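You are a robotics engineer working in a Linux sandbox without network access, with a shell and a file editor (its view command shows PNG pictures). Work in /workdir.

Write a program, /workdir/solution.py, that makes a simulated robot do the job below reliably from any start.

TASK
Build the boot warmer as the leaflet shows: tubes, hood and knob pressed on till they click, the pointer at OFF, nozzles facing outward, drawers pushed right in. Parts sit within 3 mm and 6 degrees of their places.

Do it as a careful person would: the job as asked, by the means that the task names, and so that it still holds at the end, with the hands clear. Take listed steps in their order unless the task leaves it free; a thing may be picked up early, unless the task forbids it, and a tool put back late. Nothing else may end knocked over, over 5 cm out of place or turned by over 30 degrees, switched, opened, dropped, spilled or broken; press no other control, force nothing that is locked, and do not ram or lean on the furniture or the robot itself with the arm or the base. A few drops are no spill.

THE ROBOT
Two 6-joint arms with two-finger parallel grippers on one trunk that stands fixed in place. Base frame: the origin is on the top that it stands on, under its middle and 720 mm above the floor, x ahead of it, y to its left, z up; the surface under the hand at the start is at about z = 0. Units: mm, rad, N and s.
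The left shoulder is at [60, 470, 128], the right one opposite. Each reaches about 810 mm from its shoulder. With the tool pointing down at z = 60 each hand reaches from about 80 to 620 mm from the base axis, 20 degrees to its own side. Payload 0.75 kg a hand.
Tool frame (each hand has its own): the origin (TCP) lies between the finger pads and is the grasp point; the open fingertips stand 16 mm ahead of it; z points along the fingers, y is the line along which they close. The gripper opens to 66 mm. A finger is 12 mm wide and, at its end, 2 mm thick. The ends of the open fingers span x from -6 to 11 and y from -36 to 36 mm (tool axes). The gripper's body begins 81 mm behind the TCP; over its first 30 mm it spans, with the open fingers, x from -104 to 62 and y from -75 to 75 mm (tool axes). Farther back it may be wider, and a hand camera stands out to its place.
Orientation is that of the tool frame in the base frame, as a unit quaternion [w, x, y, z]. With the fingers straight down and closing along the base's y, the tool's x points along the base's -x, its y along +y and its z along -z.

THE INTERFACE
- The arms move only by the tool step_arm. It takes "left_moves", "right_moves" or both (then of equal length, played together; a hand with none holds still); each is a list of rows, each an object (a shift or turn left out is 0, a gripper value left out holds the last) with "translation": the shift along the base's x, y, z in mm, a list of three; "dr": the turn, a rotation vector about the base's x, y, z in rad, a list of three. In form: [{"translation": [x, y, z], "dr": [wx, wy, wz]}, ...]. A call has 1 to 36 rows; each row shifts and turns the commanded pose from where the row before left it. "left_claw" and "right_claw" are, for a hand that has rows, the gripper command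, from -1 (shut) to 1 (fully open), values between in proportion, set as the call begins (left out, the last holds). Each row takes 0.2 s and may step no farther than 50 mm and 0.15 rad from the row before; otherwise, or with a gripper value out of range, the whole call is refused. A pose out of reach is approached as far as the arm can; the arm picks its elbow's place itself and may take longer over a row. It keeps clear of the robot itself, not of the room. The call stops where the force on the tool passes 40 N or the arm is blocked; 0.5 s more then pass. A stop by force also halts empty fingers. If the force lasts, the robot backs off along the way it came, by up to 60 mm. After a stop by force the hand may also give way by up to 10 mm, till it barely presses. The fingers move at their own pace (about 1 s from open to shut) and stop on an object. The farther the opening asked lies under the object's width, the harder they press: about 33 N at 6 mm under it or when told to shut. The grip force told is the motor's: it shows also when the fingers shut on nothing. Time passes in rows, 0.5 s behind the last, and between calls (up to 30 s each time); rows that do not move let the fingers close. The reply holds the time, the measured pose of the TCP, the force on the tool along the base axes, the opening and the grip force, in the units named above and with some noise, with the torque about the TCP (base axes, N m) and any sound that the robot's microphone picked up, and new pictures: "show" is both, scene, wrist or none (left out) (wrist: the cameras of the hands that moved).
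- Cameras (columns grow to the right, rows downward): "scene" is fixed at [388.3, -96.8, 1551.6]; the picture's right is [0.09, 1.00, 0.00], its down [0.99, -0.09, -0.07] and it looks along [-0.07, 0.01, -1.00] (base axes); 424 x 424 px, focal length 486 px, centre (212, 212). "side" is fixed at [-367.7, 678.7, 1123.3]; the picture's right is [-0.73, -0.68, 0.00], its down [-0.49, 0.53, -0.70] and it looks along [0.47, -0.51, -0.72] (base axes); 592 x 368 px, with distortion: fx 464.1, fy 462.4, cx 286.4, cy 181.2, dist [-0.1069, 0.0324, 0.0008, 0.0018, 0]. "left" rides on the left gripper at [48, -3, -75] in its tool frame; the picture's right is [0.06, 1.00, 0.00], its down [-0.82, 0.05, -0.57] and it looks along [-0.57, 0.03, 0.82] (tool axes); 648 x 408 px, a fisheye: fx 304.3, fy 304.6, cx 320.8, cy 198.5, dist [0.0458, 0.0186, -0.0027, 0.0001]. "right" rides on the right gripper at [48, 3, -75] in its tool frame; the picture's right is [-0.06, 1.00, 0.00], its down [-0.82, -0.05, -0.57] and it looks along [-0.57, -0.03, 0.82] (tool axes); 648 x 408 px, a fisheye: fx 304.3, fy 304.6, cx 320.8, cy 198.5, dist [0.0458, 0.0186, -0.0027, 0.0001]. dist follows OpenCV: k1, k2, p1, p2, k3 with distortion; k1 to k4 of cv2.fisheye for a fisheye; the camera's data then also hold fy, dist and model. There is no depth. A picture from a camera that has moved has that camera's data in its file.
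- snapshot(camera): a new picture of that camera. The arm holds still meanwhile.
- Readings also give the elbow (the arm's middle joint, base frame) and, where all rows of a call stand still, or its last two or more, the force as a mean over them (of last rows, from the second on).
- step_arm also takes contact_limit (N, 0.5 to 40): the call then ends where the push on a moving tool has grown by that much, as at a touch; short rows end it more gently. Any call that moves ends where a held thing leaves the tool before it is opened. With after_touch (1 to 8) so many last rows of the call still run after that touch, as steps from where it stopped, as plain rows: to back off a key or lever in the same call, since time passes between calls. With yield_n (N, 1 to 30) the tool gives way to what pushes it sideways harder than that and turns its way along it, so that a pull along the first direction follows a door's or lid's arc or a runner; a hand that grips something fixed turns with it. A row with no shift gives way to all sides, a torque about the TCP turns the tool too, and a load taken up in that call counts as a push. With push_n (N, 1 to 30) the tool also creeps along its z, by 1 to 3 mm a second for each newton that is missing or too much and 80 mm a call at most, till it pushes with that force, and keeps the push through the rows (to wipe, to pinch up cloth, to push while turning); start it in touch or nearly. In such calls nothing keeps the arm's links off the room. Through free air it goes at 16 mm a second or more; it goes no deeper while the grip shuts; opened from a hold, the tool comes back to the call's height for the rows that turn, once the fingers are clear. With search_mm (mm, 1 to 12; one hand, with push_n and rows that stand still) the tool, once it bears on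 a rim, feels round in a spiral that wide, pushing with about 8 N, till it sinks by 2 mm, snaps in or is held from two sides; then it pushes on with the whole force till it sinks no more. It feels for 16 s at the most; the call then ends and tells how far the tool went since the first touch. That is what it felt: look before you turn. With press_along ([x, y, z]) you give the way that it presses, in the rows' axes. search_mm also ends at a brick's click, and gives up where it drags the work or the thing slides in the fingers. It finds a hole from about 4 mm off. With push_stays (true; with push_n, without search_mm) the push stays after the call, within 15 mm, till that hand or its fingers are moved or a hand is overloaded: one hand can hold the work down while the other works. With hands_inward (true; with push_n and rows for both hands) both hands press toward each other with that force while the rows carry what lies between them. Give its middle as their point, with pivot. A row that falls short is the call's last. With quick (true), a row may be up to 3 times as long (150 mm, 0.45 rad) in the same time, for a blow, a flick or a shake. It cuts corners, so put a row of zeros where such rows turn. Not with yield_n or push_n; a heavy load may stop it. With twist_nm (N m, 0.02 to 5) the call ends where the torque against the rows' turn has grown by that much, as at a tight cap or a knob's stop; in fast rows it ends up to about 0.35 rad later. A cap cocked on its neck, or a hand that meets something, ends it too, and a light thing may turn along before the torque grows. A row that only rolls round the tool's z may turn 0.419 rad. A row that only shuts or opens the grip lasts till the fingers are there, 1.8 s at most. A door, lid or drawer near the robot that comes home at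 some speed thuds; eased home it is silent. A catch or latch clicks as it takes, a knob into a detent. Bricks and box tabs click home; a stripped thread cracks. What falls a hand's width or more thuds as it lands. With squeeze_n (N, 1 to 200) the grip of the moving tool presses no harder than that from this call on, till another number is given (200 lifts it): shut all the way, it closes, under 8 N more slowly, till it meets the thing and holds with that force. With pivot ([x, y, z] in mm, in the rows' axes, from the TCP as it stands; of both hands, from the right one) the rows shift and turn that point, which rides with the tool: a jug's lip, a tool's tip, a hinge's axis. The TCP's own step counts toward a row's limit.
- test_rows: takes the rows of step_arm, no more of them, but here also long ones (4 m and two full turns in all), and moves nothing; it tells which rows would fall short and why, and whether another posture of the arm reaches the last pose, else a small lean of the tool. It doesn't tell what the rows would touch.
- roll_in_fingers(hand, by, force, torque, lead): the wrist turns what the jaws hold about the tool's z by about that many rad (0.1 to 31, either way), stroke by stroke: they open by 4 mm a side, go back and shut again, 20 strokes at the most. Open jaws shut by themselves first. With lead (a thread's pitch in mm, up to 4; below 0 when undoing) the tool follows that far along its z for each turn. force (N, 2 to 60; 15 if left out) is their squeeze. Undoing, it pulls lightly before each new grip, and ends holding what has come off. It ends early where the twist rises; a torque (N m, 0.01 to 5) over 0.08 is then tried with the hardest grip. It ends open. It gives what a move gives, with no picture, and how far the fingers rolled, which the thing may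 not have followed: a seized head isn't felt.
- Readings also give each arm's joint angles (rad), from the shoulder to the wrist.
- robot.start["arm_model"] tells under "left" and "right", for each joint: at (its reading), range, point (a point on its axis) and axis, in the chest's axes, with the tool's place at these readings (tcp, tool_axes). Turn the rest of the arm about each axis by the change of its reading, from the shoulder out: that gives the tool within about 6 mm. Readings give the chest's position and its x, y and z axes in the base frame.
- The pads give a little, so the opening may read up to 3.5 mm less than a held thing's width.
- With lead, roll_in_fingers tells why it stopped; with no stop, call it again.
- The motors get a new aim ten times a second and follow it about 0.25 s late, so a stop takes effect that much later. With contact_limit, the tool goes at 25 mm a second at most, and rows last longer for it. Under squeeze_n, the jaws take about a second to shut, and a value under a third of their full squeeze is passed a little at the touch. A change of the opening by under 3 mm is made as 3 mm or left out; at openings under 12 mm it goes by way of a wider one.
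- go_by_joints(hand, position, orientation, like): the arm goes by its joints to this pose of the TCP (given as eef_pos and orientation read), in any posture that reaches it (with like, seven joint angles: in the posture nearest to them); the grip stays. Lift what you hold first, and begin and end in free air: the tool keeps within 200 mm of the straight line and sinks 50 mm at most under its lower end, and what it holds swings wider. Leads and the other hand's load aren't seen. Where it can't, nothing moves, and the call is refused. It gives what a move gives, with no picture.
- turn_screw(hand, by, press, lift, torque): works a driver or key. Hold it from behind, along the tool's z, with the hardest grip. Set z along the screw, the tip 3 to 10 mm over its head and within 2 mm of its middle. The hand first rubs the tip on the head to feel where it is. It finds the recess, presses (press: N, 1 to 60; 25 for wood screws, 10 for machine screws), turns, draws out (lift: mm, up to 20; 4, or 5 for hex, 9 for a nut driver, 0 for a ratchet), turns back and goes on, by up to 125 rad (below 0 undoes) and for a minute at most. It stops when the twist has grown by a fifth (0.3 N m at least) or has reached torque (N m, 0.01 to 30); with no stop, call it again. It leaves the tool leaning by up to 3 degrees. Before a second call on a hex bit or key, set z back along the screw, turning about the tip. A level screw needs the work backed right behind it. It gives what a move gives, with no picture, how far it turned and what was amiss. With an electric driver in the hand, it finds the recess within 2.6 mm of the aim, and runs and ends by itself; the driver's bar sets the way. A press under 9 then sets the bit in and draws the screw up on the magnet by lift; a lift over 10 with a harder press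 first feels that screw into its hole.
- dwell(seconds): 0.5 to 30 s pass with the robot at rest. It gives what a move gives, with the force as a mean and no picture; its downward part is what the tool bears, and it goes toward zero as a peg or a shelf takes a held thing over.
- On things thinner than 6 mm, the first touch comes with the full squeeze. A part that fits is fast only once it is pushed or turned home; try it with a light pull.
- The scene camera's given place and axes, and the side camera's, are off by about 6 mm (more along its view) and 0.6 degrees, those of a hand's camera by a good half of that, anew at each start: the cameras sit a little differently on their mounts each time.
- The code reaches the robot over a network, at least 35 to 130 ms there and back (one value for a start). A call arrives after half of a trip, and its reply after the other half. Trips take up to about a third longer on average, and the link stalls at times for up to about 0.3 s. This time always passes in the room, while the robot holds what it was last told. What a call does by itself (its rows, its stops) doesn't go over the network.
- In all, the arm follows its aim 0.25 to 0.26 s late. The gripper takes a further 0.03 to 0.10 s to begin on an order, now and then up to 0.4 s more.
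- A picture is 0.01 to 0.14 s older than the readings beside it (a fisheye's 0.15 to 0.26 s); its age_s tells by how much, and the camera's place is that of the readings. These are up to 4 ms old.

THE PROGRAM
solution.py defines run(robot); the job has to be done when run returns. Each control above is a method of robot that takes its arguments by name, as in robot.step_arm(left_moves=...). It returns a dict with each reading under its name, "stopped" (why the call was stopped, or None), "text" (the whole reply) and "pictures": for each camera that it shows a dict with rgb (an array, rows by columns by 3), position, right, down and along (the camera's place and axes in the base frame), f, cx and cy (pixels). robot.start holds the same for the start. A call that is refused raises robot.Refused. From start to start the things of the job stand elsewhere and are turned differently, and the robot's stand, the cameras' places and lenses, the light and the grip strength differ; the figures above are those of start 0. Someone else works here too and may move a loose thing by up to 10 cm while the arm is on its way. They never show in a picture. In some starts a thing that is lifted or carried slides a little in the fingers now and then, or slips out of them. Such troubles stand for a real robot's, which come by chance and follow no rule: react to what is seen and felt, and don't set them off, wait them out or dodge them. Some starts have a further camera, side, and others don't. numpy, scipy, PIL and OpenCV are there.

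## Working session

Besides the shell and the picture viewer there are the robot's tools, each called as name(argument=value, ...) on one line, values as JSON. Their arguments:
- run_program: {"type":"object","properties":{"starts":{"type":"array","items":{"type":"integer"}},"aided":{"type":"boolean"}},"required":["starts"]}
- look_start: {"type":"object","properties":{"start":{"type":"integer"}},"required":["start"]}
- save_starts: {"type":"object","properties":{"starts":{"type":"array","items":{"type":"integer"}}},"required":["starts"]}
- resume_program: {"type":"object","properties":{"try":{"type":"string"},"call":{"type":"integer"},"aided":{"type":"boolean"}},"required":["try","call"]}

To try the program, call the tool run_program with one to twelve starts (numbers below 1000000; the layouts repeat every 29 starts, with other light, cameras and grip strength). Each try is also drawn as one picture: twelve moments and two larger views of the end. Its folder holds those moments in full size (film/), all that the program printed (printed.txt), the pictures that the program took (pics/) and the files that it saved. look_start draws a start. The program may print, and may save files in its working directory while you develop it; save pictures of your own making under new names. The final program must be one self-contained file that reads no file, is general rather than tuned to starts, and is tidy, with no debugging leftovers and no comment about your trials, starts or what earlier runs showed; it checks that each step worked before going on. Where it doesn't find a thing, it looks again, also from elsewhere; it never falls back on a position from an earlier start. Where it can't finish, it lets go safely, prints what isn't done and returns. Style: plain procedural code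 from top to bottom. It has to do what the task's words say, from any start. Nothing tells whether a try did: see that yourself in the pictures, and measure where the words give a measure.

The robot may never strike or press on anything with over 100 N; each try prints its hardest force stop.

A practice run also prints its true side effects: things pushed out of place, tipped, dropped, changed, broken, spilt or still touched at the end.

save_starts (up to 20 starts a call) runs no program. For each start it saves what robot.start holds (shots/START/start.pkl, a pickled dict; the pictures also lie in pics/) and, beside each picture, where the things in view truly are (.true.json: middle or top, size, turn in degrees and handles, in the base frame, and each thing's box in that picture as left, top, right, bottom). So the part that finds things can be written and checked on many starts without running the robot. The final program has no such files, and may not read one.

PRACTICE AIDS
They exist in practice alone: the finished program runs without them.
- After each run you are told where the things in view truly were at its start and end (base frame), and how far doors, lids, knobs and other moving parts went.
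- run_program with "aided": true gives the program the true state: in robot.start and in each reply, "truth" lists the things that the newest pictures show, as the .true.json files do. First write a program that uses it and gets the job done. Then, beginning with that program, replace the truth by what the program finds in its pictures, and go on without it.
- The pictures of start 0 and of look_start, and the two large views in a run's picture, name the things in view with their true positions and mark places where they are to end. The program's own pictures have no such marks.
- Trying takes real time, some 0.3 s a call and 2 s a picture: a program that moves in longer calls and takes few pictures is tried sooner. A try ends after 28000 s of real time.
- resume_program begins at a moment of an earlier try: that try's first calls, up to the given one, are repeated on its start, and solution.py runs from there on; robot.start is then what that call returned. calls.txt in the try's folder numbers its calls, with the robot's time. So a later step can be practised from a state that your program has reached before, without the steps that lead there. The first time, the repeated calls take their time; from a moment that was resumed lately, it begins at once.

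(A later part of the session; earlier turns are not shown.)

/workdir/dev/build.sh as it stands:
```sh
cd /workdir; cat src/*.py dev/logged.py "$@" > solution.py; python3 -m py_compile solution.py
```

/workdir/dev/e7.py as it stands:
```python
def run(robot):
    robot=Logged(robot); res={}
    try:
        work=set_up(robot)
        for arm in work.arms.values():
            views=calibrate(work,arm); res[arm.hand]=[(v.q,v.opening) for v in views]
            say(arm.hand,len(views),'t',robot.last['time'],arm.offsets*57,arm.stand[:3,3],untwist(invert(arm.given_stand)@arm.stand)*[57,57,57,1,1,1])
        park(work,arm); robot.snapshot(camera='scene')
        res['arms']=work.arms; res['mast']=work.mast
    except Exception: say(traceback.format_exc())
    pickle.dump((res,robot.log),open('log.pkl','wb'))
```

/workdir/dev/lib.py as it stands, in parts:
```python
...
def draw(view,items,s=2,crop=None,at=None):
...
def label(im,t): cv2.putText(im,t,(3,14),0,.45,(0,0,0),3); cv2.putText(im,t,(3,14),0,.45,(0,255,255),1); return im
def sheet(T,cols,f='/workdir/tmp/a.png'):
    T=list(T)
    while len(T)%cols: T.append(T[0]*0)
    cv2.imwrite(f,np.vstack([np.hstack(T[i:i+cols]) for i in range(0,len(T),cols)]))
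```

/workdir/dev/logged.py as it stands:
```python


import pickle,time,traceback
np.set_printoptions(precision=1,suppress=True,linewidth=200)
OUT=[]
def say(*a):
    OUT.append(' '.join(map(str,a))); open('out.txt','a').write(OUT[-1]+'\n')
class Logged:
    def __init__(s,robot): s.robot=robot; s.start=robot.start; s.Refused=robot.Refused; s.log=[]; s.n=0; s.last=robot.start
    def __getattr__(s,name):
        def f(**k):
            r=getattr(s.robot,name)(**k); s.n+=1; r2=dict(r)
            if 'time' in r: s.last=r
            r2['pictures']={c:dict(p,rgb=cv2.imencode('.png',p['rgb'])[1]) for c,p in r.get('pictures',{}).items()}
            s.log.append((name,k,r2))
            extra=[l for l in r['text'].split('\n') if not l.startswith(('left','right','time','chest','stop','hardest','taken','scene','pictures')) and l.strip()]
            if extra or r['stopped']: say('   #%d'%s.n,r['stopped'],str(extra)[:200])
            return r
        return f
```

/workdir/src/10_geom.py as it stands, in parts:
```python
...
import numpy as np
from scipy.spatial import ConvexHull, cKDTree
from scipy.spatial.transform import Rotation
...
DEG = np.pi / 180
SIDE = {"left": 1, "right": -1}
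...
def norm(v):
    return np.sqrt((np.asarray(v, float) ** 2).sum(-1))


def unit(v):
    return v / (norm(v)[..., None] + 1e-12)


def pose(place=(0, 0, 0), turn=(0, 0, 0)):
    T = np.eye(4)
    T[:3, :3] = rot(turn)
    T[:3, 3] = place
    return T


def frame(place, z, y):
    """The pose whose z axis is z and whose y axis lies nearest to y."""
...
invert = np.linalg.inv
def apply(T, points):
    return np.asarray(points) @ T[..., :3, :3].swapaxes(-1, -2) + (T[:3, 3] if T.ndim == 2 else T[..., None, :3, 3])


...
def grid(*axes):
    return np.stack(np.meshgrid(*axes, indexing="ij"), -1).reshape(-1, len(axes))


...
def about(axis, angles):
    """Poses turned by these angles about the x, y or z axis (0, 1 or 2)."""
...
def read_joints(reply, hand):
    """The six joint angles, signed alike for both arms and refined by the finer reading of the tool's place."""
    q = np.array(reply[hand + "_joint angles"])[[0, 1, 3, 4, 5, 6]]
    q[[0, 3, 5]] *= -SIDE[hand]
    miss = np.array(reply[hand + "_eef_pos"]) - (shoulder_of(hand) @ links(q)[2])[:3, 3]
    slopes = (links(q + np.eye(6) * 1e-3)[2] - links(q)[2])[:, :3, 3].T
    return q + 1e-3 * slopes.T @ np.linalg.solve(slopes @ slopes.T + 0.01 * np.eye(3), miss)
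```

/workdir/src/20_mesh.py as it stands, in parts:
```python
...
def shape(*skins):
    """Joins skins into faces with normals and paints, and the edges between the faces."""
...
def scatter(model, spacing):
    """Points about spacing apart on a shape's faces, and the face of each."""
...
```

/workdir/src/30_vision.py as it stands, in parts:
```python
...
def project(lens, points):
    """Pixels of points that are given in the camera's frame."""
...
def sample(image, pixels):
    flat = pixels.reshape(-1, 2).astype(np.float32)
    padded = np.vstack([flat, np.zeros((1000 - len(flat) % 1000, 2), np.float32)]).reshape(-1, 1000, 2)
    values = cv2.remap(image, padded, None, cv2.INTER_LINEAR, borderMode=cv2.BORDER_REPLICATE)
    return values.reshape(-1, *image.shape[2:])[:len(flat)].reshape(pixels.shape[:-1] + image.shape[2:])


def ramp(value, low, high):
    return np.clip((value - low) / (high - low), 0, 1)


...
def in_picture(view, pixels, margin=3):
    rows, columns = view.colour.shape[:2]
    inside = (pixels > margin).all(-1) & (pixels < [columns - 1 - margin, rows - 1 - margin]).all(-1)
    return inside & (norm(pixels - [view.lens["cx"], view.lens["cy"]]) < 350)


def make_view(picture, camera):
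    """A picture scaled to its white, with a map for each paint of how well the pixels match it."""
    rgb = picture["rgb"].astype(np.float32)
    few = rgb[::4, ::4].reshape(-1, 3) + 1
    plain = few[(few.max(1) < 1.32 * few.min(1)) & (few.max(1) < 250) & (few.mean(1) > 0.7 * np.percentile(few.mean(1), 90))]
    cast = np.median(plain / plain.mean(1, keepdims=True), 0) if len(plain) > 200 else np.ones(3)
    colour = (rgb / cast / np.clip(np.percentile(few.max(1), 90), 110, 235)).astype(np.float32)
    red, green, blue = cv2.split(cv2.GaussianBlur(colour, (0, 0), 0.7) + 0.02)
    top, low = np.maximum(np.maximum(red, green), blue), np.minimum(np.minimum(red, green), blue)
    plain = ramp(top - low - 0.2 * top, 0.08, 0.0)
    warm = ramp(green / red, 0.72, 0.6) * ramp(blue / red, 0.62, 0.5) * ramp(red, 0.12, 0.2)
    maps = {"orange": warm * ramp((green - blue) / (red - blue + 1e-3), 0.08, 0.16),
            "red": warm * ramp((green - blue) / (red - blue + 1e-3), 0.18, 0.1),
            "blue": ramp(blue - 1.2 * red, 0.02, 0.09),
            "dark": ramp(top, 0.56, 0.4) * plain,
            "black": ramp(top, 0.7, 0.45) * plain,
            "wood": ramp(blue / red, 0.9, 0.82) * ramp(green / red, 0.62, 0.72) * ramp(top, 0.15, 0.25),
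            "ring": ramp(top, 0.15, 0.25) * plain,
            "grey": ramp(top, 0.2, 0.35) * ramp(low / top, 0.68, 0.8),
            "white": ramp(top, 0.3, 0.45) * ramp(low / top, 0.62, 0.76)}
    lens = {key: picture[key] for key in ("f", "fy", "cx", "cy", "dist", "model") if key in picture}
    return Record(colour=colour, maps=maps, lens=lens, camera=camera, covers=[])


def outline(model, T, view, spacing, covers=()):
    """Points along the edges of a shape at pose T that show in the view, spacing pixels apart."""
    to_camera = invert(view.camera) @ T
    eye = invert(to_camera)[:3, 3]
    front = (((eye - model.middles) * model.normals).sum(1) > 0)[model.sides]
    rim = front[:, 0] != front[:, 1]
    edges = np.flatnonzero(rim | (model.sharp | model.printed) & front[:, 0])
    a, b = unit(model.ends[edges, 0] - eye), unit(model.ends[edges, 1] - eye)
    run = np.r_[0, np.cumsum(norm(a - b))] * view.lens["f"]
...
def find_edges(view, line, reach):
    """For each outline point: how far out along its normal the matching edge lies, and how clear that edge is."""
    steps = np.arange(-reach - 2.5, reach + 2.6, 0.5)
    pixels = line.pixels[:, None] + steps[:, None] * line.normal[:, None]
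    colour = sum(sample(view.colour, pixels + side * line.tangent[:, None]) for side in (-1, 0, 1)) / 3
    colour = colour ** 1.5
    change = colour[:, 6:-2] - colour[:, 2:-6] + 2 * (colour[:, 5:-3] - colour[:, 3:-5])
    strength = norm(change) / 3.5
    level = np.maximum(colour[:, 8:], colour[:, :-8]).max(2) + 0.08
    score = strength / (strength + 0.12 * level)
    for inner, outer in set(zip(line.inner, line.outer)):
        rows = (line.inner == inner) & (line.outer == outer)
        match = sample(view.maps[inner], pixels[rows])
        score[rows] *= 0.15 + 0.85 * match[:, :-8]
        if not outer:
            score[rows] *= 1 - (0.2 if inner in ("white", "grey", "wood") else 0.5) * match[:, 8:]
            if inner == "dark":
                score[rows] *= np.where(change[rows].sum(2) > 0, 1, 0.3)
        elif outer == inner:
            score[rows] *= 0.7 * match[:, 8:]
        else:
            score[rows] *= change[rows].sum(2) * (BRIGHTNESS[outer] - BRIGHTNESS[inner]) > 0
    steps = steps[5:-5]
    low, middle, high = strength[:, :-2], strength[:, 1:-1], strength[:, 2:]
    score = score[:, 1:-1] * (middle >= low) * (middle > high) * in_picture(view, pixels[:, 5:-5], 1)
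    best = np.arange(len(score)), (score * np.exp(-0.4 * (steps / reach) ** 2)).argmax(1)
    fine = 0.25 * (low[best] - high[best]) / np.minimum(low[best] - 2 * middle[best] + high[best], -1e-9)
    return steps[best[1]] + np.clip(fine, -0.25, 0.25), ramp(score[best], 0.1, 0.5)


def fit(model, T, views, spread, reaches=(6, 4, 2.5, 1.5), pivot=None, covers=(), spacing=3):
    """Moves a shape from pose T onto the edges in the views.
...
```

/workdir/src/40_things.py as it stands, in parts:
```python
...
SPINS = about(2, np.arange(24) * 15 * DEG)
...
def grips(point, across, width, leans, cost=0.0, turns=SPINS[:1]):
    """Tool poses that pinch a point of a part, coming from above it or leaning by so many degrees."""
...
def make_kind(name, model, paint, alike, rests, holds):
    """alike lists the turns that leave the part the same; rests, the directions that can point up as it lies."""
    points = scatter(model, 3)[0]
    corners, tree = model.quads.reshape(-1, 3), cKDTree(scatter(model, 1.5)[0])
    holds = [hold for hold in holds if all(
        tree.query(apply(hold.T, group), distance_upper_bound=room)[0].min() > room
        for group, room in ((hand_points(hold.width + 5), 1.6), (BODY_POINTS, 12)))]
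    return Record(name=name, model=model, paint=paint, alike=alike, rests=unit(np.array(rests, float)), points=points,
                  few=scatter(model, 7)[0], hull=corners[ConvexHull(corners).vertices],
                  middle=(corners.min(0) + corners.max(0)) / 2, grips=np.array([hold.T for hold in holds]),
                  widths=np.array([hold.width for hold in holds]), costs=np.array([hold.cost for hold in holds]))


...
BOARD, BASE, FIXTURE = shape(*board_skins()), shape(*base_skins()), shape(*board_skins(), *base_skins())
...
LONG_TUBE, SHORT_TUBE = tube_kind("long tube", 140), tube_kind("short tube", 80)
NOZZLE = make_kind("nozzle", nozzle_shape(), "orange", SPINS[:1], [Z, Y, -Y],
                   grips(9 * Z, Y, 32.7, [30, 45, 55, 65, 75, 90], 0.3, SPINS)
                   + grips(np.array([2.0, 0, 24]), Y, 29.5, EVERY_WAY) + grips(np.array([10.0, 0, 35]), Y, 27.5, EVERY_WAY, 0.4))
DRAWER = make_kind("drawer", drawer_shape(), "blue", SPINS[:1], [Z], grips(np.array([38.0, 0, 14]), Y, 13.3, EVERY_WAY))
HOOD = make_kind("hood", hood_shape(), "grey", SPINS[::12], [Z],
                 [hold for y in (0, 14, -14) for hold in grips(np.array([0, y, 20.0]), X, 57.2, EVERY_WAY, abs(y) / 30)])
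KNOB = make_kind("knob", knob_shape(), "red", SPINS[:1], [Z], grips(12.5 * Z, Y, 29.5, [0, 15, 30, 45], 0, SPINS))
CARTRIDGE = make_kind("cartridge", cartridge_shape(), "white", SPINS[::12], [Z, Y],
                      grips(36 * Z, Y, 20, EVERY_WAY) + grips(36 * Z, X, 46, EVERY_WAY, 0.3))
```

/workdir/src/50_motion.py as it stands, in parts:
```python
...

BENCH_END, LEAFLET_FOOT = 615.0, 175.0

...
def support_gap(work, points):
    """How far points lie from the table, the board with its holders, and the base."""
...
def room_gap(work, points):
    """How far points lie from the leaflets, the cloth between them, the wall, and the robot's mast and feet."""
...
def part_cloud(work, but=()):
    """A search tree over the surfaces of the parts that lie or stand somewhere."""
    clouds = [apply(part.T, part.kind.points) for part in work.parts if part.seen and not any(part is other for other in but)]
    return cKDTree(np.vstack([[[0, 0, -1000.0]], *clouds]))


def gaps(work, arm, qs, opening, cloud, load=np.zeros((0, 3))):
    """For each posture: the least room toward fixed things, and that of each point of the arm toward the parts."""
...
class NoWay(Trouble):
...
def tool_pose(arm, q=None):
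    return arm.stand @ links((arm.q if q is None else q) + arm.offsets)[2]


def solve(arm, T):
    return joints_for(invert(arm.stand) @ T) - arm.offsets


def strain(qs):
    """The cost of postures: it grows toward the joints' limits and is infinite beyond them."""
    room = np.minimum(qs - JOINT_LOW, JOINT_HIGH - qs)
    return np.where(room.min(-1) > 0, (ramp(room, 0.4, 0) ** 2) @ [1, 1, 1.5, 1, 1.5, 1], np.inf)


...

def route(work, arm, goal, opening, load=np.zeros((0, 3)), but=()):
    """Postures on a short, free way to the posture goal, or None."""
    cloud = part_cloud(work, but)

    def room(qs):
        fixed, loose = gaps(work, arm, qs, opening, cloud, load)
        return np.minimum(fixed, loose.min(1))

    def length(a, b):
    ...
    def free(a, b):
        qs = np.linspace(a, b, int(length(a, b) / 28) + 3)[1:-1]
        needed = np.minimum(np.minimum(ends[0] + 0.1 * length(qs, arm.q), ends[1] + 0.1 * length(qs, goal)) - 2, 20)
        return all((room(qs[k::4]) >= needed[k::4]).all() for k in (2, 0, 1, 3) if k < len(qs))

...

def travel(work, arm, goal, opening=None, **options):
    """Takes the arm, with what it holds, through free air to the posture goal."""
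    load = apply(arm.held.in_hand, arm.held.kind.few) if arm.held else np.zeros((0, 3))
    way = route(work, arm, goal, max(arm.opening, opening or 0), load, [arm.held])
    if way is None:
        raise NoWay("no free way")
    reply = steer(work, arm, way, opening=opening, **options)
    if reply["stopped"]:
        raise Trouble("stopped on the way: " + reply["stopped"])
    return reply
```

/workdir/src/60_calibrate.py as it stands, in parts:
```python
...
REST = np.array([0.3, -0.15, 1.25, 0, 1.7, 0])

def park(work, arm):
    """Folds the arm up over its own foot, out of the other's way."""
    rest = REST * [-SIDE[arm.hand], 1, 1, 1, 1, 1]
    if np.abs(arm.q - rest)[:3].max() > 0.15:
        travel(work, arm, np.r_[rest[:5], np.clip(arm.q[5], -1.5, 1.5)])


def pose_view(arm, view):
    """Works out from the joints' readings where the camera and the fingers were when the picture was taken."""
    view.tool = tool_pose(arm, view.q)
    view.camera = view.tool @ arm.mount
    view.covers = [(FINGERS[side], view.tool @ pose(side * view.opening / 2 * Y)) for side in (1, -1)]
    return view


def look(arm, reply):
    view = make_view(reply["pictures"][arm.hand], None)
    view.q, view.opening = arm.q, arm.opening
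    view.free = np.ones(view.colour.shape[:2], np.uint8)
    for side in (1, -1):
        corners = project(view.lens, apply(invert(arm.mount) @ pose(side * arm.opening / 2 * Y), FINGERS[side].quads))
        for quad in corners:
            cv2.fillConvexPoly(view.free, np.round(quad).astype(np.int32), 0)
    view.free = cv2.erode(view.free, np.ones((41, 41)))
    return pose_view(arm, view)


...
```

View /workdir/tmp/a.png

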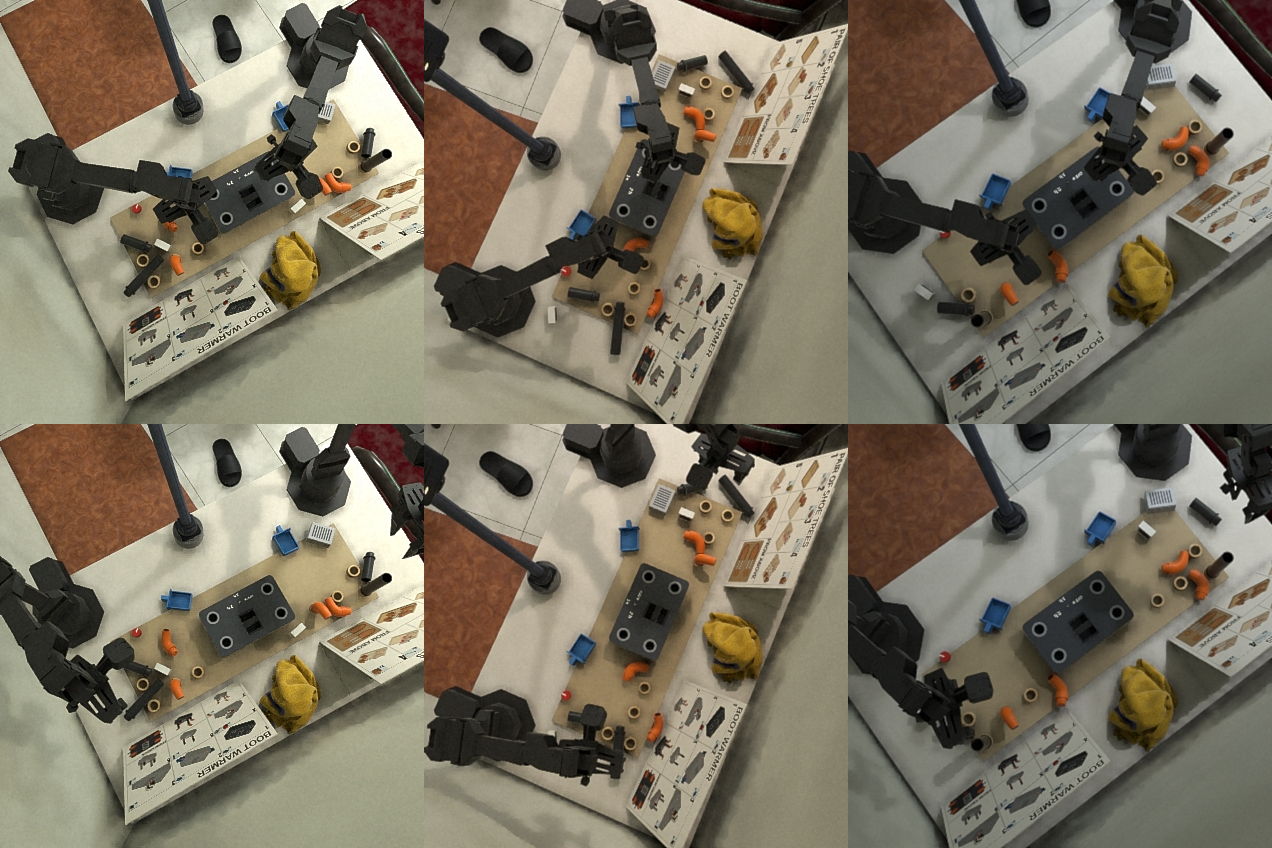

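```bash
cd /workdir; ls runs/012_start1/pics | head -8; python3 - <<'E'
p='/workdir/src/30_vision.py'; s=open(p).read()
a=s.index('def make_view'); b=s.index('def outline')
s=s[:a]+'''def make_view(picture, camera):
    """A picture scaled to its white, with its lens and the camera's pose."""
    rgb = picture["rgb"].astype(np.float32)
    few = rgb[::4, ::4].reshape(-1, 3) + 1
    plain = few[(few.max(1) < 1.32 * few.min(1)) & (few.max(1) < 250) & (few.mean(1) > 0.7 * np.percentile(few.mean(1), 90))]
    cast = np.median(plain / plain.mean(1, keepdims=True), 0) if len(plain) > 200 else np.ones(3)
    colour = (rgb / cast / np.clip(np.percentile(few.max(1), 90), 110, 235)).astype(np.float32)
    lens = {key: picture[key] for key in ("f", "fy", "cx", "cy", "dist", "model") if key in picture}
    return Record(colour=colour, lens=lens, camera=camera, covers=[])


def paint_match(paint, colours):
    """How well colours match a paint, from 0 to 1."""
    red, green, blue = np.moveaxis(colours, -1, 0) + 0.02
    top, low = np.maximum(np.maximum(red, green), blue), np.minimum(np.minimum(red, green), blue)
    if paint in ("orange", "red"):
        warm = ramp(green / red, 0.72, 0.6) * ramp(blue / red, 0.62, 0.5) * ramp(red, 0.12, 0.2)
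        return warm * ramp((green - blue) / (np.abs(red - blue) + 1e-3), *((0.08, 0.16) if paint == "orange" else (0.18, 0.1)))
    if paint == "blue":
        return ramp(blue - 1.2 * red, 0.02, 0.09)
    if paint == "wood":
        return ramp(blue / red, 0.9, 0.82) * ramp(green / red, 0.62, 0.72) * ramp(top, 0.15, 0.25)
    if paint == "grey":
        return ramp(top, 0.2, 0.35) * ramp(low / top, 0.68, 0.8)
    if paint == "white":
        return ramp(top, 0.3, 0.45) * ramp(low / top, 0.62, 0.76)
    return ramp(0.8 * top - low, 0.08, 0) * ramp(top, *{"dark": (0.56, 0.4), "black": (0.7, 0.45), "ring": (0.15, 0.25)}[paint])


'''+s[b:]
s=s.replace('''    colour = colour ** 1.5
''','''    soft, colour = cv2.blur(colour, (3, 1)), colour ** 1.5
''').replace("match = sample(view.maps[inner], pixels[rows])","match = paint_match(inner, soft[rows])")
open(p,'w').write(s)

p='/workdir/src/50_motion.py'; s=open(p).read()
a=s.index('def route('); b=s.index('def travel(')
s=s[:a]+'''def rest_posture(arm, roll):
    """The arm drawn up over its own end of the bench."""
    return np.array([-0.3 * SIDE[arm.hand], -0.15, 1.25, 0, 1.7, roll])


def route(work, arm, goal, opening, load=np.zeros((0, 3)), but=()):
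    """Postures on a short, free way to the posture goal, or None."""
    cloud = part_cloud(work, but)

    def room(qs):
        fixed, loose = gaps(work, arm, qs, opening, cloud, load)
        return np.minimum(fixed, loose.min(1))

    def length(a, b):
        return np.abs((a - b) * [500, 500, 400, 200, 250, 130]).sum(-1)

    def needed(qs):
        return np.minimum(np.minimum(ends[0] + 0.1 * length(qs, arm.q), ends[1] + 0.1 * length(qs, goal)) - 2, 20)

    ends, vias = room(np.array([arm.q, goal])), []
    for q in (arm.q, goal):
        tool = tool_pose(arm, q)
        inward = unit(tool[:3, 3] * [-1, -1, 0])
        shifts = [45 * Z, 100 * Z, 170 * Z, -50 * tool[:3, 2], 60 * Z - 70 * tool[:3, 2], 150 * Z - 90 * tool[:3, 2], 90 * (Z + inward)]
        raised = solve(arm, np.array([pose(shift) @ tool for shift in shifts]))
        vias += [via for via in raised if strain(via) < np.inf and np.abs(via - q).max() < 1.5]
        vias += [np.r_[q[0], -0.5, 1.5, q[3:]], np.r_[q[0], -0.1, 1.2, q[3:]], np.r_[q[0], -0.1, 1.2, 0, 1.5, q[5]]]
        vias += [rest_posture(arm, q[5]), np.r_[-0.7 * SIDE[arm.hand], -0.1, 1.2, q[3:]]]
    vias = np.array(vias)
    stops = np.vstack([arm.q, goal, vias[room(vias) > needed(vias)]])
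    lengths, checked = length(stops[:, None], stops) + 60, np.eye(len(stops), dtype=bool)
    while True:
        before = dijkstra(lengths, indices=1, return_predecessors=True)[1]
        if before[0] < 0:
            return None
        way = [0]
        while way[-1] != 1:
            way.append(before[way[-1]])
        for i, j in zip(way, way[1:]):
            qs = np.linspace(stops[i], stops[j], int(lengths[i, j] / 28) + 4)[1:-1]
            if not checked[i, j] and any((room(qs[k::4]) < needed(qs[k::4])).any() for k in (2, 0, 1, 3)):
                lengths[i, j] = lengths[j, i] = 0
                break
            checked[i, j] = checked[j, i] = True
        else:
            return stops[way[1:]]


'''+s[b:]
s=s.replace("615.0, 175.0","615.0, 168.0")
open(p,'w').write(s)
p='/workdir/src/10_geom.py'; s=open(p).read()
s=s.replace("from scipy.spatial import","from scipy.sparse.csgraph import dijkstra\nfrom scipy.spatial import")
open(p,'w').write(s)
p='/workdir/src/60_calibrate.py'; s=open(p).read()
a=s.index('REST = '); b=s.index('def pose_view')
s=s[:a]+'''def park(work, arm):
    rest = rest_posture(arm, np.clip(arm.q[5], -1.5, 1.5))
    if np.abs(arm.q - rest)[:3].max() > 0.15:
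        travel(work, arm, rest)


'''+s[b:]
s=s.replace("        rest = REST * [-SIDE[arm.hand], 1, 1, 1, 1, 1]\n","        rest = rest_posture(arm, 0)\n")
open(p,'w').write(s)
p='/workdir/dev/logged.py'; s=open(p).read()
s=s.replace("dict(p,rgb=cv2.imencode('.png',p['rgb'])[1])","dict(p,rgb=None)")
open(p,'w').write(s)
E
sed -i 's/int(lengths\[i, j\] \/ 28) + 4/int(lengths[i, j] \/ 28) + 4/' src/50_motion.py; sh dev/build.sh dev/e7.py; time python3 tmp/mock3.py 14 | tail -19;  python3 tmp/b1.py | tail -8
```

```text
000_left.json
000_left.png
000_right.json
000_right.png
000_scene.json
000_scene.png
000_side.json
000_side.png
315 0.4388697147369385
[ -64.  -243.8  280.5] [ 0.2  0.8 -0.5] [ 0.6  0.   1.6  0.6  1.4 -0.4] 63
[ -95.  -102.9  307.6] [ 0.3  0.4 -0.8] [ 1.4  0.2  1.5 -0.9  1.2 -0.9] 68
[  76.1 -125.4  349.5] [-0.4  0.  -0.9] [ 0.9  0.4  0.9 -0.   1.7 -2.5] 70
[-226.    -6.   278.1] [ 0.7  0.4 -0.6] [ 1.4  0.4  1.1 -0.2  1.2  1.1] 76
[-100.2   74.9  320.2] [ 0.4 -0.1 -0.9] [ 1.2  0.5  1.  -0.2  1.   2.7] 80
[ 186.6 -310.1  288.3] [-0.6  0.5 -0.7] [0.2 0.3 1.4 1.  1.4 2.6] 83
9 0.3442041873931885
[ -29.  -248.1  317.5] [-0.1 -0.2 -1. ] [0.5 0.  1.6 0.5 1.7 1.6] 87
[ 103.3 -145.1  368.6] [ 0.1 -0.4 -0.9] [ 0.7  0.4  0.9 -0.   1.6  2.5] 89
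[-160.3 -438.5  352. ] [-0.1 -0.  -1. ] [-0.3 -1.   2.2  0.5  1.7  2.1] 92
[  -7.4 -436.5  293. ] [ 0.6  0.4 -0.7] [ 0.2 -0.1  1.7  0.2  1.4 -0.3] 99
[  91.6 -509.1  339.6] [ 0.1  0.2 -1. ] [ 0.2  0.2  1.2 -0.3  1.9 -1.1] 101
[ 142.6 -330.1  313.9] [-0.4  0.1 -0.9] [ 0.5  0.2  1.3 -0.2  1.5 -2.2] 104
[-111.6  -15.3  372.5] [-0.1 -0.1 -1. ] [ 1.3  0.2  1.2 -0.3  1.3 -2.6] 107
[-176.7 -143.8  355.8] [-0.2 -0.  -1. ] [ 1.5 -0.1  1.6 -0.4  1.5 -1.9] 109
[-162.8 -226.3  326.9] [ 0.3 -0.1 -0.9] [ 1.5 -0.   1.8 -0.8  1.8 -1. ] 111
[  -0.7 -406.1  321.2] [-0.6  0.2 -0.8] [ 0.3 -0.3  1.8  0.1  1.6 -2.7] 114
292 0.6268119812011719
0.66 5.7 24 | 0.65 0.6 12 | 0.79 0.4 1 | 0.80 0.3 1 | 0.77 0.1 1 | 0.77 0.3 1 | 0.83 0.2 2 | 0.06 10.7 38 | 0.84 0.2 0 | 
 005_start6 left [0.52 0.78 0.93 0.93 0.66 1.05 1.55 0.93] [ 0.45 -0.39 -0.03 -4.56 -2.45 -0.82] 5.6s
0.20 12.3 25 | 0.77 3.6 31 | 0.69 0.4 4 | 0.73 0.2 1 | 0.77 0.3 1 | 0.77 0.3 1 | 0.74 0.1 1 | 0.72 0.2 1 | 0.78 0.2 1 | 
 005_start6 right [0.63 1.09 0.35 0.96 1.21 0.61 0.48 0.9 ] [-0.03  0.48 -0.52  0.47 -1.63  3.  ] 5.6s
0.70 3.8 24 | 0.75 1.1 1 | 0.78 0.1 1 | 0.83 0.2 0 | 0.78 0.1 1 | 0.76 0.2 1 | 0.73 0.5 2 | 0.79 0.2 1 | 0.79 0.1 1 | 
 005_start24 left [0.94 0.52 0.66 0.51 0.63 1.02 2.71 0.79 0.87] [ 0.35  0.38 -0.55 -3.02 -0.82 -0.7 ] 5.6s
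0.70 2.6 26 | 0.66 1.5 5 | 0.74 0.3 1 | 0.59 0.5 2 | 0.81 0.2 3 | 0.73 0.1 1 | 0.74 0.5 2 | 0.69 0.1 1 | 0.66 0.2 1 | 
 005_start24 right [1.13 0.84 1.78 1.93 0.73 0.51 1.22 0.67 0.7 ] [-0.22 -0.14  0.01  1.79 -1.68 -0.32] 5.4s
real	0m3.981s
user	0m4.089s
sys	0m0.183s
```

```bash
cd /workdir; cat > dev/data.py <<'E'
exec(open('/workdir/dev/lib.py').read())
import json
KINDS={'long':LONG_TUBE,'shor':SHORT_TUBE,'oran':NOZZLE,'blue':DRAWER,'grey':HOOD,'red ':KNOB,'whit':CARTRIDGE}
def Bof(s): s%=29; return np.array([345,25,0.] if s in(1,6,14,15,25) else [295,25,0.] if s in (4,17,21,27) else [345,-75,0.] if s in (11,18) else [345,-25,0.])
def runs():
    R={}
    for f in sorted(glob.glob('/workdir/runs/01[1-9]_start*/log.pkl')):
        d=os.path.dirname(f)
        if 'Traceback' not in open(d+'/out.txt').read(): R[int(d.split('start')[1])]=d
    return dict(sorted(R.items()))
def load(s):
    d=runs()[s]; res,log=pickle.load(open(d+'/log.pkl','rb'))[:2]
    work=Record(arms=res['arms'],mast=res['mast'],parts=[],board=np.eye(4),base=np.eye(4),unseen_height=0,dice=np.random.default_rng(0)); V={}
    for h,arm in work.arms.items():
        V[h]=[]; files=sorted(glob.glob(f'{d}/pics/*_{h}.png'))[1:]
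        for f,r in zip(files,[r for n,k,r in log if h in r['pictures']][:len(res[h])]):
            p=dict(r['pictures'][h],rgb=cv2.imread(f)[...,::-1]); arm.q=read_joints(r,h); arm.opening=r[h+'_opening']; V[h].append(look(arm,dict(pictures={h:p})))
        arm.q=rest_posture(arm,0)
    truth=[]
    for t in [t for f in glob.glob(f'/workdir/shots/{s%29}/pics/*.true.json') for t in json.load(open(f))['things']]+[t for n,k,r in log for t in r.get('truth',[])]:
        if t['name'][:4] in KINDS and not any(norm(t['centre']-Bof(s)-u.at)<8 for u in truth): truth.append(Record(kind=KINDS[t['name'][:4]],at=t['centre']-Bof(s),yaw=t['yaw'],tilt=t['tilt']))
    return work,V,truth
E
cat > tmp/d0.py <<'E'
exec(open('dev/data.py').read())
work,V,truth=load(9); print(len(truth),list(runs()))
sheet([cv2.resize(draw(v,[(FIXTURE,np.eye(4))],1)*(0.6+0.4*v.free[...,None]),None,fx=.66,fy=.66,interpolation=cv2.INTER_AREA).astype(np.uint8) for v in V['right']],4)
E
python3 tmp/d0.py
```

```text
14 [0, 1, 2, 3, 4, 5, 6, 7, 8, 9, 10, 11, 12, 13, 14, 15, 17, 19]
```

View /workdir/tmp/a.png

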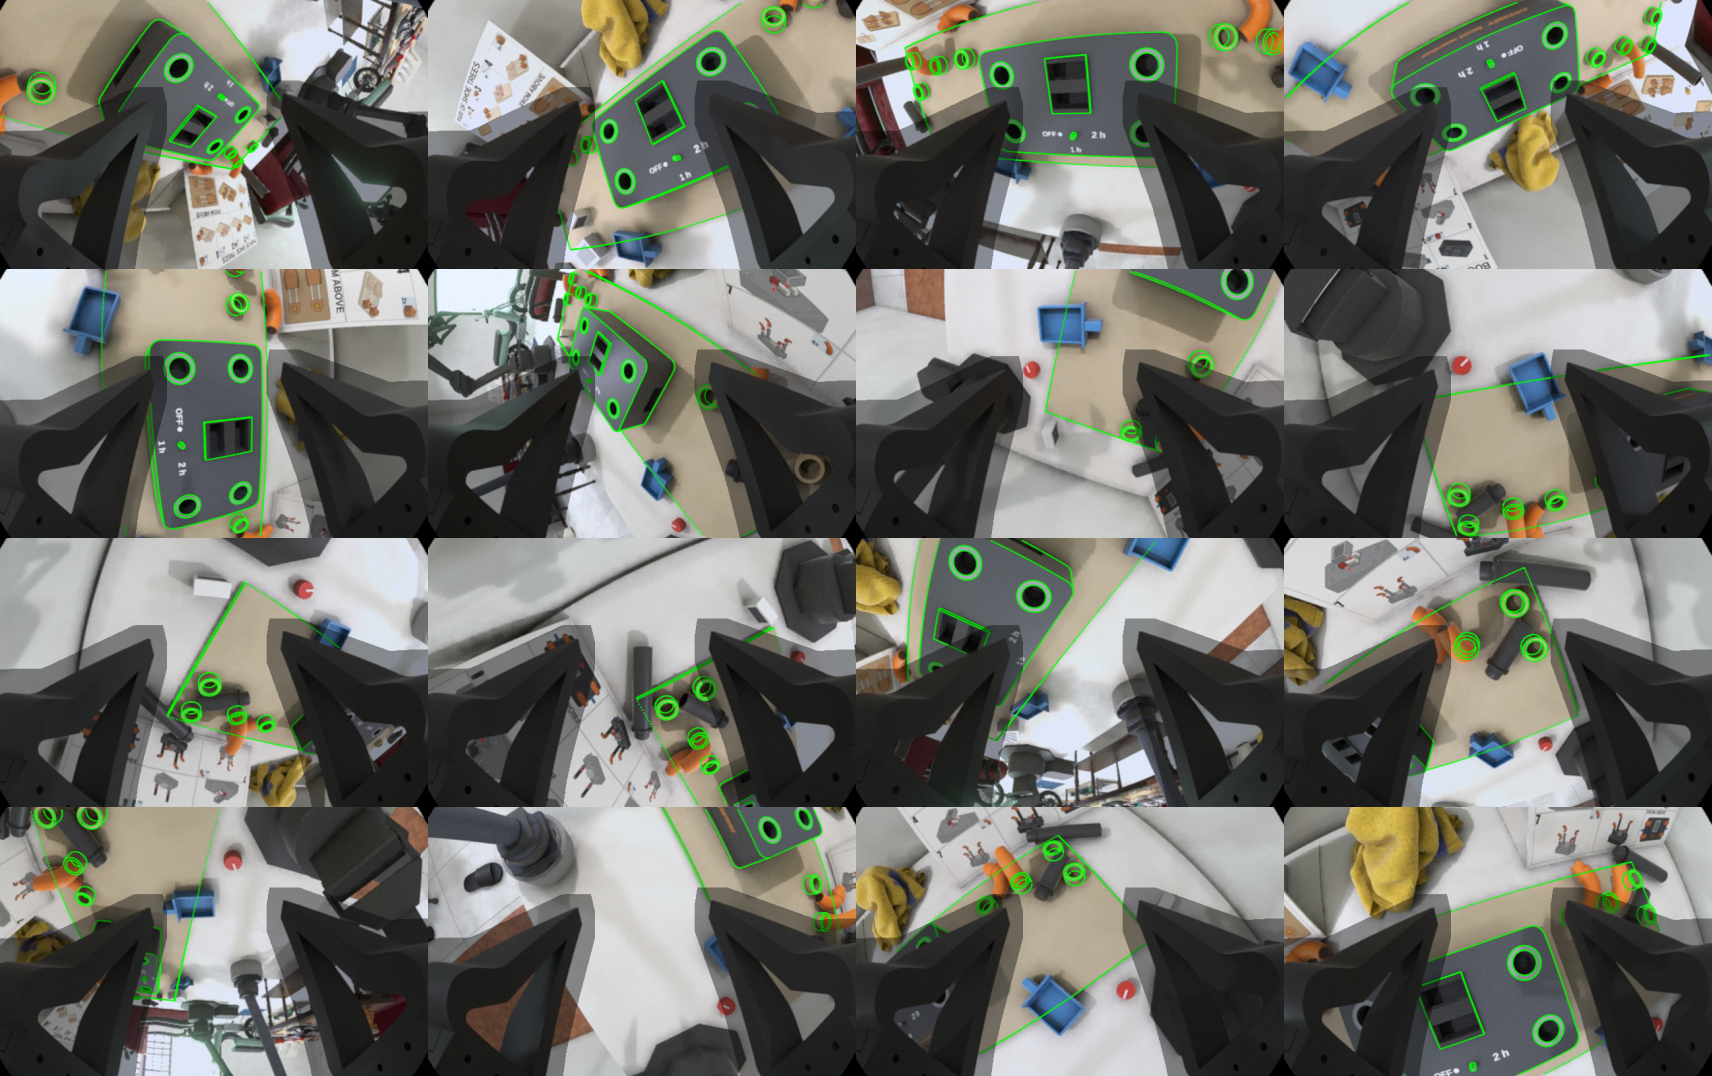

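```bash
cd /workdir; python3 - <<'E'
p='/workdir/src/60_calibrate.py'; s=open(p).read()
a=s.index('    view.free = np.ones'); b=s.index('    return pose_view(arm, view)')
s=s[:a]+s[b:]
open(p,'w').write(s)
p='/workdir/src/40_things.py'; s=open(p).read()
s=s.replace('''    points = scatter(model, 3)[0]
    corners, tree''','''    points, faces = scatter(model, 3)
    corners, tree''').replace('''points=points,
                  few=''','''points=points,
                  normals=model.normals[faces], few=''')
s=s.replace('''SPINS[:1], [Z], grips(np.array([38.0''','''SPINS[:1], [Z, -Z], grips(np.array([38.0''').replace('''SPINS[::12], [Z],''','''SPINS[::12], [Z, -Z, X, Y],''').replace('''"red", SPINS[:1], [Z],''','''"red", SPINS[:1], [Z, -Z, X],''').replace("SPINS[::12], [Z, Y],","SPINS[::12], [Z, Y, X, -Z],")
s+='''KINDS = [(NOZZLE, 4), (DRAWER, 2), (KNOB, 1), (LONG_TUBE, 2), (SHORT_TUBE, 2), (HOOD, 1), (CARTRIDGE, 2)]
'''
open(p,'w').write(s)
E
cat > src/65_find.py <<'E'


# ---------------------------------------------------------------- finding the parts

CELL = 4.0


def uncovered(view, covers):
    """A mask of the pixels that neither the fingers nor these shapes cover."""
    mask = np.ones(view.colour.shape[:2], np.uint8)
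    for model, T in [*view.covers, *covers]:
        quads = apply(invert(view.camera) @ T, model.quads)
        quads = quads[quads[..., 2].min(1) > 0]
        rims = np.linspace(quads, np.roll(quads, -1, 1), 4, endpoint=False, axis=2).reshape(-1, 16, 3)
        for rim in np.round(project(view.lens, rims)).astype(np.int32):
            cv2.fillConvexPoly(mask, rim, 0)
    rows, columns = np.indices(mask.shape)
    return cv2.erode(mask, np.ones((7, 7))) * in_picture(view, np.dstack([columns, rows]))


def cue(paint, view):
    """Where a picture speaks for a part of this paint; pale parts stand out from the table only by their edges."""
    soft = cv2.GaussianBlur(view.colour, (0, 0), 0.8)
    match = paint_match(paint, soft)
    if paint not in ("white", "grey"):
        return match
    light = np.log(soft[..., 2] + 0.15)
    edge = np.hypot(cv2.Sobel(light, -1, 1, 0), cv2.Sobel(light, -1, 0, 1))
    return cv2.GaussianBlur(ramp(edge, 0.08, 0.5) * cv2.dilate(match, np.ones((5, 5))), (0, 0), 1.3)


def gather_votes(paint, views, covers, low, high):
    """For each cell of a box, the share of the views that see the paint there."""
    axes = [np.arange(a, b, CELL, dtype=np.float32) for a, b in zip(low, high)]
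    cells, votes, weights = grid(*axes), 0, 0.5
    for view in views:
        lines = apply(invert(view.camera).astype(np.float32), cells)
        mask = uncovered(view, covers).astype(np.float32)
        seen = sample(np.dstack([cue(paint, view) * mask, mask]).astype(np.float32), project(view.lens, lines))
        near = ramp(norm(lines), 650, 300).astype(np.float32)
        votes, weights = votes + seen[:, 0] * near, weights + seen[:, 1] * near
    return (votes / weights).reshape([len(axis) for axis in axes])


def turn_between(kind, a, b):
    """The least angle between two poses of a part, given the turns that leave it the same."""
    traces = np.einsum("ij,kij->k", a[:3, :3], (b @ kind.alike)[:, :3, :3])
    return np.arccos(np.clip((traces.max() - 1) / 2, -1, 1))


def resting(kind, up):
    """The pose of a part that rests on the plane z = 0 with this direction up, and its middle over the origin."""
    T = invert(frame(np.zeros(3), up, Y if abs(up[1]) < 0.9 else X))
    T[:3, 3] = -np.r_[apply(T, kind.middle)[:2], apply(T, kind.hull)[:, 2].min()]
    return T


def stencil(kind, T):
    """Points that should get votes if the part is at T, and points around it that should not."""
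    points, normals = apply(T, kind.points), kind.normals @ T[:3, :3].T
    around = (points + 7 * normals)[np.abs(normals[:, 2]) < 0.8]
    around = around[(cKDTree(points).query(around)[0] > 6) & (around[:, 2] > 0.4 * points[:, 2].max())]
    if kind.paint in ("white", "grey"):
        ends = apply(T, kind.model.ends[kind.model.sharp | kind.model.printed])
        lengths = norm(ends[:, 1] - ends[:, 0])
        within = np.vstack([np.linspace(a, b, int(n / 3) + 1) for (a, b), n in zip(ends, lengths) if n > 5])
        within = within[within[:, 2] > within[:, 2].max() - 3]
    else:
        within = (points - 3 * normals)[normals[:, 2] > -0.3]
    return [some[np.random.default_rng(0).permutation(len(some))[:60]] for some in (within, around)]


def guesses(work, kind, votes, low):
    """Resting poses of a part that match the votes, in groups of one place each, the best first."""
    margin, found = 30, []
    padded = np.pad(votes, [(margin, margin), (margin, margin), (0, 20)]).transpose(2, 0, 1).copy()
    places = grid(*[low[k] + CELL * np.arange(votes.shape[k]) for k in (0, 1)], [20.0])
    allowed = (room_gap(work, places) > -8).reshape(votes.shape[:2])
    for up in kind.rests:
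        rest = resting(kind, up)
        within, around = stencil(kind, rest)
        turns = about(2, np.arange(36) * 10 * DEG)
        for turn in [turn for k, turn in enumerate(turns) if k == 0 or turn_between(kind, rest, turn @ rest) > 0.15]:
            scores = []
            for level in range(0, 29, 4):
                sums = [sum(padded[max(k, 0), margin + i:i - margin, margin + j:j - margin]
                            for i, j, k in np.round((apply(turn, some) + level * Z) / CELL).astype(int)) / len(some)
                        for some in (within, around)]
                scores.append((sums[0] - 0.8 * sums[1] - 0.002 * max(level - 12, 0)) * allowed)
            best = np.max(scores, 0)
            for i, j in zip(*np.nonzero((best == cv2.dilate(best, np.ones((7, 7)))) & (best > 0.2))):
                place = [low[0] + CELL * i, low[1] + CELL * j, 4 * np.argmax(scores, 0)[i, j]]
                found.append(Record(score=best[i, j], T=pose(place) @ turn @ rest))
    groups = []
    for guess in sorted(found, key=lambda guess: -guess.score)[:1500]:
        near = [group for group in groups if norm(group[0].T[:3, :3] @ kind.middle + group[0].T[:3, 3] - apply(guess.T, kind.middle)) < 25]
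        if not near:
            groups.append([guess])
        elif len(near[0]) < 5 and guess.score > 0.7 * near[0][0].score:
            if all(turn_between(kind, guess.T, other.T) > 0.7 for other in near[0]):
                near[0].append(guess)
    return groups


def covers_near(work, place, but=None):
    """The base and the parts that may hide something at this place."""
    return [(BASE, work.base)] + [(part.kind.model, part.T) for part in work.parts
                                  if part.seen and part is not but and norm(part.T[:2, 3] - place[:2]) < 200]


def aim_pointer(T, views):
    """Turns a knob's pose so that its pointer lies on the white mark."""
    turns = T @ about(2, np.arange(120) * 3 * DEG)
    points, whiteness = apply(turns, grid(np.arange(3, 13), [-0.7, 0.7], [17.9])), 0
    for view in views:
        colours = sample(view.colour, project(view.lens, apply(invert(view.camera), points)))
        whiteness = whiteness + colours[..., 1].mean(1) * paint_match("red", colours).mean()
    return turns[whiteness.argmax()]


def measure(work, kind, T, views, but=None, rough=True):
    """Fits a part that lies about at T to the views that show it best."""
    middle = apply(T, kind.middle)
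    covers = covers_near(work, middle, but)
    shown = [len(outline(kind.model, T, view, 6, covers).points) for view in views]
    views = [views[k] for k in np.argsort(shown)[::-1][:6] if shown[k] > 0.2 * max(shown)]
    spread, reaches = ([0.1] * 3 + [5] * 3, (10, 7, 5, 3, 2, 1.5)) if rough else ([0.04] * 3 + [2] * 3, (5, 3, 2, 1.5))
    found = fit(kind.model, T, views, spread, reaches, pose(middle), covers)
    if kind is KNOB and views:
        found = fit(kind.model, aim_pointer(found.T, views), views, [0.04] * 3 + [2] * 3, (3, 2, 1.5), pose(middle), covers)
    found.views = len(views)
    return found


def has_room(work, kind, T):
    """Whether a part at T stays out of what carries it and of the other parts."""
    points = apply(T, kind.few)
    return (support_gap(work, points) < -5).mean() < 0.25 and (part_cloud(work).query(points)[0] < 3).mean() < 0.2


def spot_parts(work, views, low, high):
    """Looks for the parts whose places are not known in the views, within a rectangle of the bench."""
    for kind, _ in KINDS:
        wanted = [part for part in work.parts if part.kind is kind and not part.seen]
        if not wanted:
            continue
        covers = [(part.kind.model, part.T) for part in work.parts if part.seen] + [(BASE, work.base)] * (kind.paint == "dark")
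        votes = gather_votes(kind.paint, views, covers, [*low, 0], [*high, np.ptp(kind.hull, axis=0).max() + 30])
        fits = [max((measure(work, kind, guess.T, views) for guess in group), key=lambda found: found.met)
                for group in guesses(work, kind, votes, low)[:len(wanted) + 3]]
        for found in sorted(fits, key=lambda found: -found.met):
            DEBUG.append((kind, found))
            if wanted and found.met > 0.45 and found.views > 1 and has_room(work, kind, found.T):
                part = wanted.pop()
                part.T, part.seen, part.met = found.T, True, found.met
E
cat > tmp/d1.py <<'E'
exec(open('dev/data.py').read())
SH={'nozzle':'N','drawer':'D','knob':'K','long tube':'L','short tube':'S','hood':'H','cartridge':'C'}
def err(kind,T,truth):
    c=apply(T,kind.middle); t=min([t for t in truth if t.kind is kind],key=lambda t:norm(t.at-c)); return norm(t.at-c),t
for s in map(int,sys.argv[1:]):
    work,V,truth=load(s); DEBUG=[]; t0=time.time()
    work.parts=[Record(kind=k,seen=False) for k,n in KINDS for _ in range(n)]
    for h in SIDE:
        e=sorted([-60*SIDE[h],630*SIDE[h]]); spot_parts(work,V[h],[-340,e[0]],[230,e[1]])
    acc=[id(p.T) for p in work.parts if p.seen]
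    print(s,'%.0fs'%(time.time()-t0),'found',len(acc),' '.join('%s%.0f:%.0f%s'%(SH[k.name],f.met*100,err(k,f.T,truth)[0],'' if id(f.T) in acc else '-') for k,f in DEBUG if id(f.T) in acc or f.met>.33 or err(k,f.T,truth)[0]<12),flush=True)
    pickle.dump([(p.kind.name,p.T) for p in work.parts if p.seen],open(f'tmp/parts{s}.pkl','wb'))
E
export OMP_NUM_THREADS=1 OPENBLAS_NUM_THREADS=1; python3 tmp/d1.py 9 0 & python3 tmp/d1.py 7 12; wait
```

```text
Traceback (most recent call last):
  File "/workdir/tmp/d1.py", line 7, in <module>
    work.parts=[Record(kind=k,seen=False) for k,n in KINDS for _ in range(n)]
                                              ^^^
ValueError: too many values to unpack (expected 2)
Traceback (most recent call last):
  File "/workdir/tmp/d1.py", line 7, in <module>
    work.parts=[Record(kind=k,seen=False) for k,n in KINDS for _ in range(n)]
                                              ^^^
ValueError: too many values to unpack (expected 2)
```

```bash
cd /workdir; sed -i 's/KINDS/BYNAME/g' dev/data.py; export OMP_NUM_THREADS=1 OPENBLAS_NUM_THREADS=1; python3 tmp/d1.py 9 0 & python3 tmp/d1.py 7 12; wait
```

```text
7 53s found 12 N69:1 N58:0 D62:0 S57:1 S39:68- S38:133- H81:1 H44:397- C75:2 N79:0 N67:1 N46:30- D62:0 K59:1 L34:22- S55:70 S25:3- C87:0
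9 56s found 12 N76:0 N63:1 N37:31- D62:0 D43:23- L71:1 L43:155- S71:0 H79:0 H52:324- C75:0 N54:1 N53:1 D61:1 D38:22- K83:1 L43:23- L38:87- S53:128 S52:1-
12 52s found 14 N74:1 N63:1 N36:31- N35:31- D71:1 L45:18 L37:15- S65:1 H82:1 H39:294- H34:295- C78:1 N76:0 N48:6 D67:1 K75:1 L68:1 L35:19- L33:165- S70:1 S36:199- C86:0
0 53s found 14 N73:1 N65:0 N35:30- D63:1 L53:13 L35:19- S68:0 H83:1 H38:302- C86:0 N67:0 N60:0 N36:30- D68:1 K77:1 L62:2 S79:1 C84:1
```

```bash
cd /workdir; cat > tmp/d2.py <<'E'
exec(open('dev/data.py').read())
# usage: start:kindkey:side ...
T=[]
for a in sys.argv[1:]:
    s,key,h=a.split(':'); s=int(s); h={'l':'left','r':'right'}[h]; work,V,truth=load(s); kind=BYNAME[key if key!='red' else 'red ']
    P=[(k,t) for n,t in pickle.load(open(f'tmp/parts{s}.pkl','rb')) for k,_ in KINDS if k.name==n]
    ts=[t for t in truth if t.kind is kind and t.at[1]*SIDE[h]>0]
    t=max(ts,key=lambda t:min([norm(apply(Tp,k.middle)-t.at) for k,Tp in P if k is kind]+[999])); print(a,t.at,t.yaw,t.tilt)
    def sc(v):
        u=project(v.lens,apply(invert(v.camera),t.at)); return in_picture(v,u,20) and uncovered(v,[])[int(u[1]),int(u[0])]/norm(v.camera[:3,3]-t.at)
    for v in sorted(V[h],key=sc,reverse=True)[:4]: T.append(label(draw(v,[(k.model,Tp) for k,Tp in P if k.paint==kind.paint],2,400,t.at),a))
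sheet(T,4)
E
python3 tmp/d2.py 7:long:l 7:long:r 12:long:l 0:long:l
```

```text
7:long:l [ 55. 336.  27.] 48.0 91
7:long:r [   1. -377.   51.] -101.0 80
12:long:l [ 74. 405.  25.] -14.0 90
0:long:l [138. 371.  25.] 154.0 89
```

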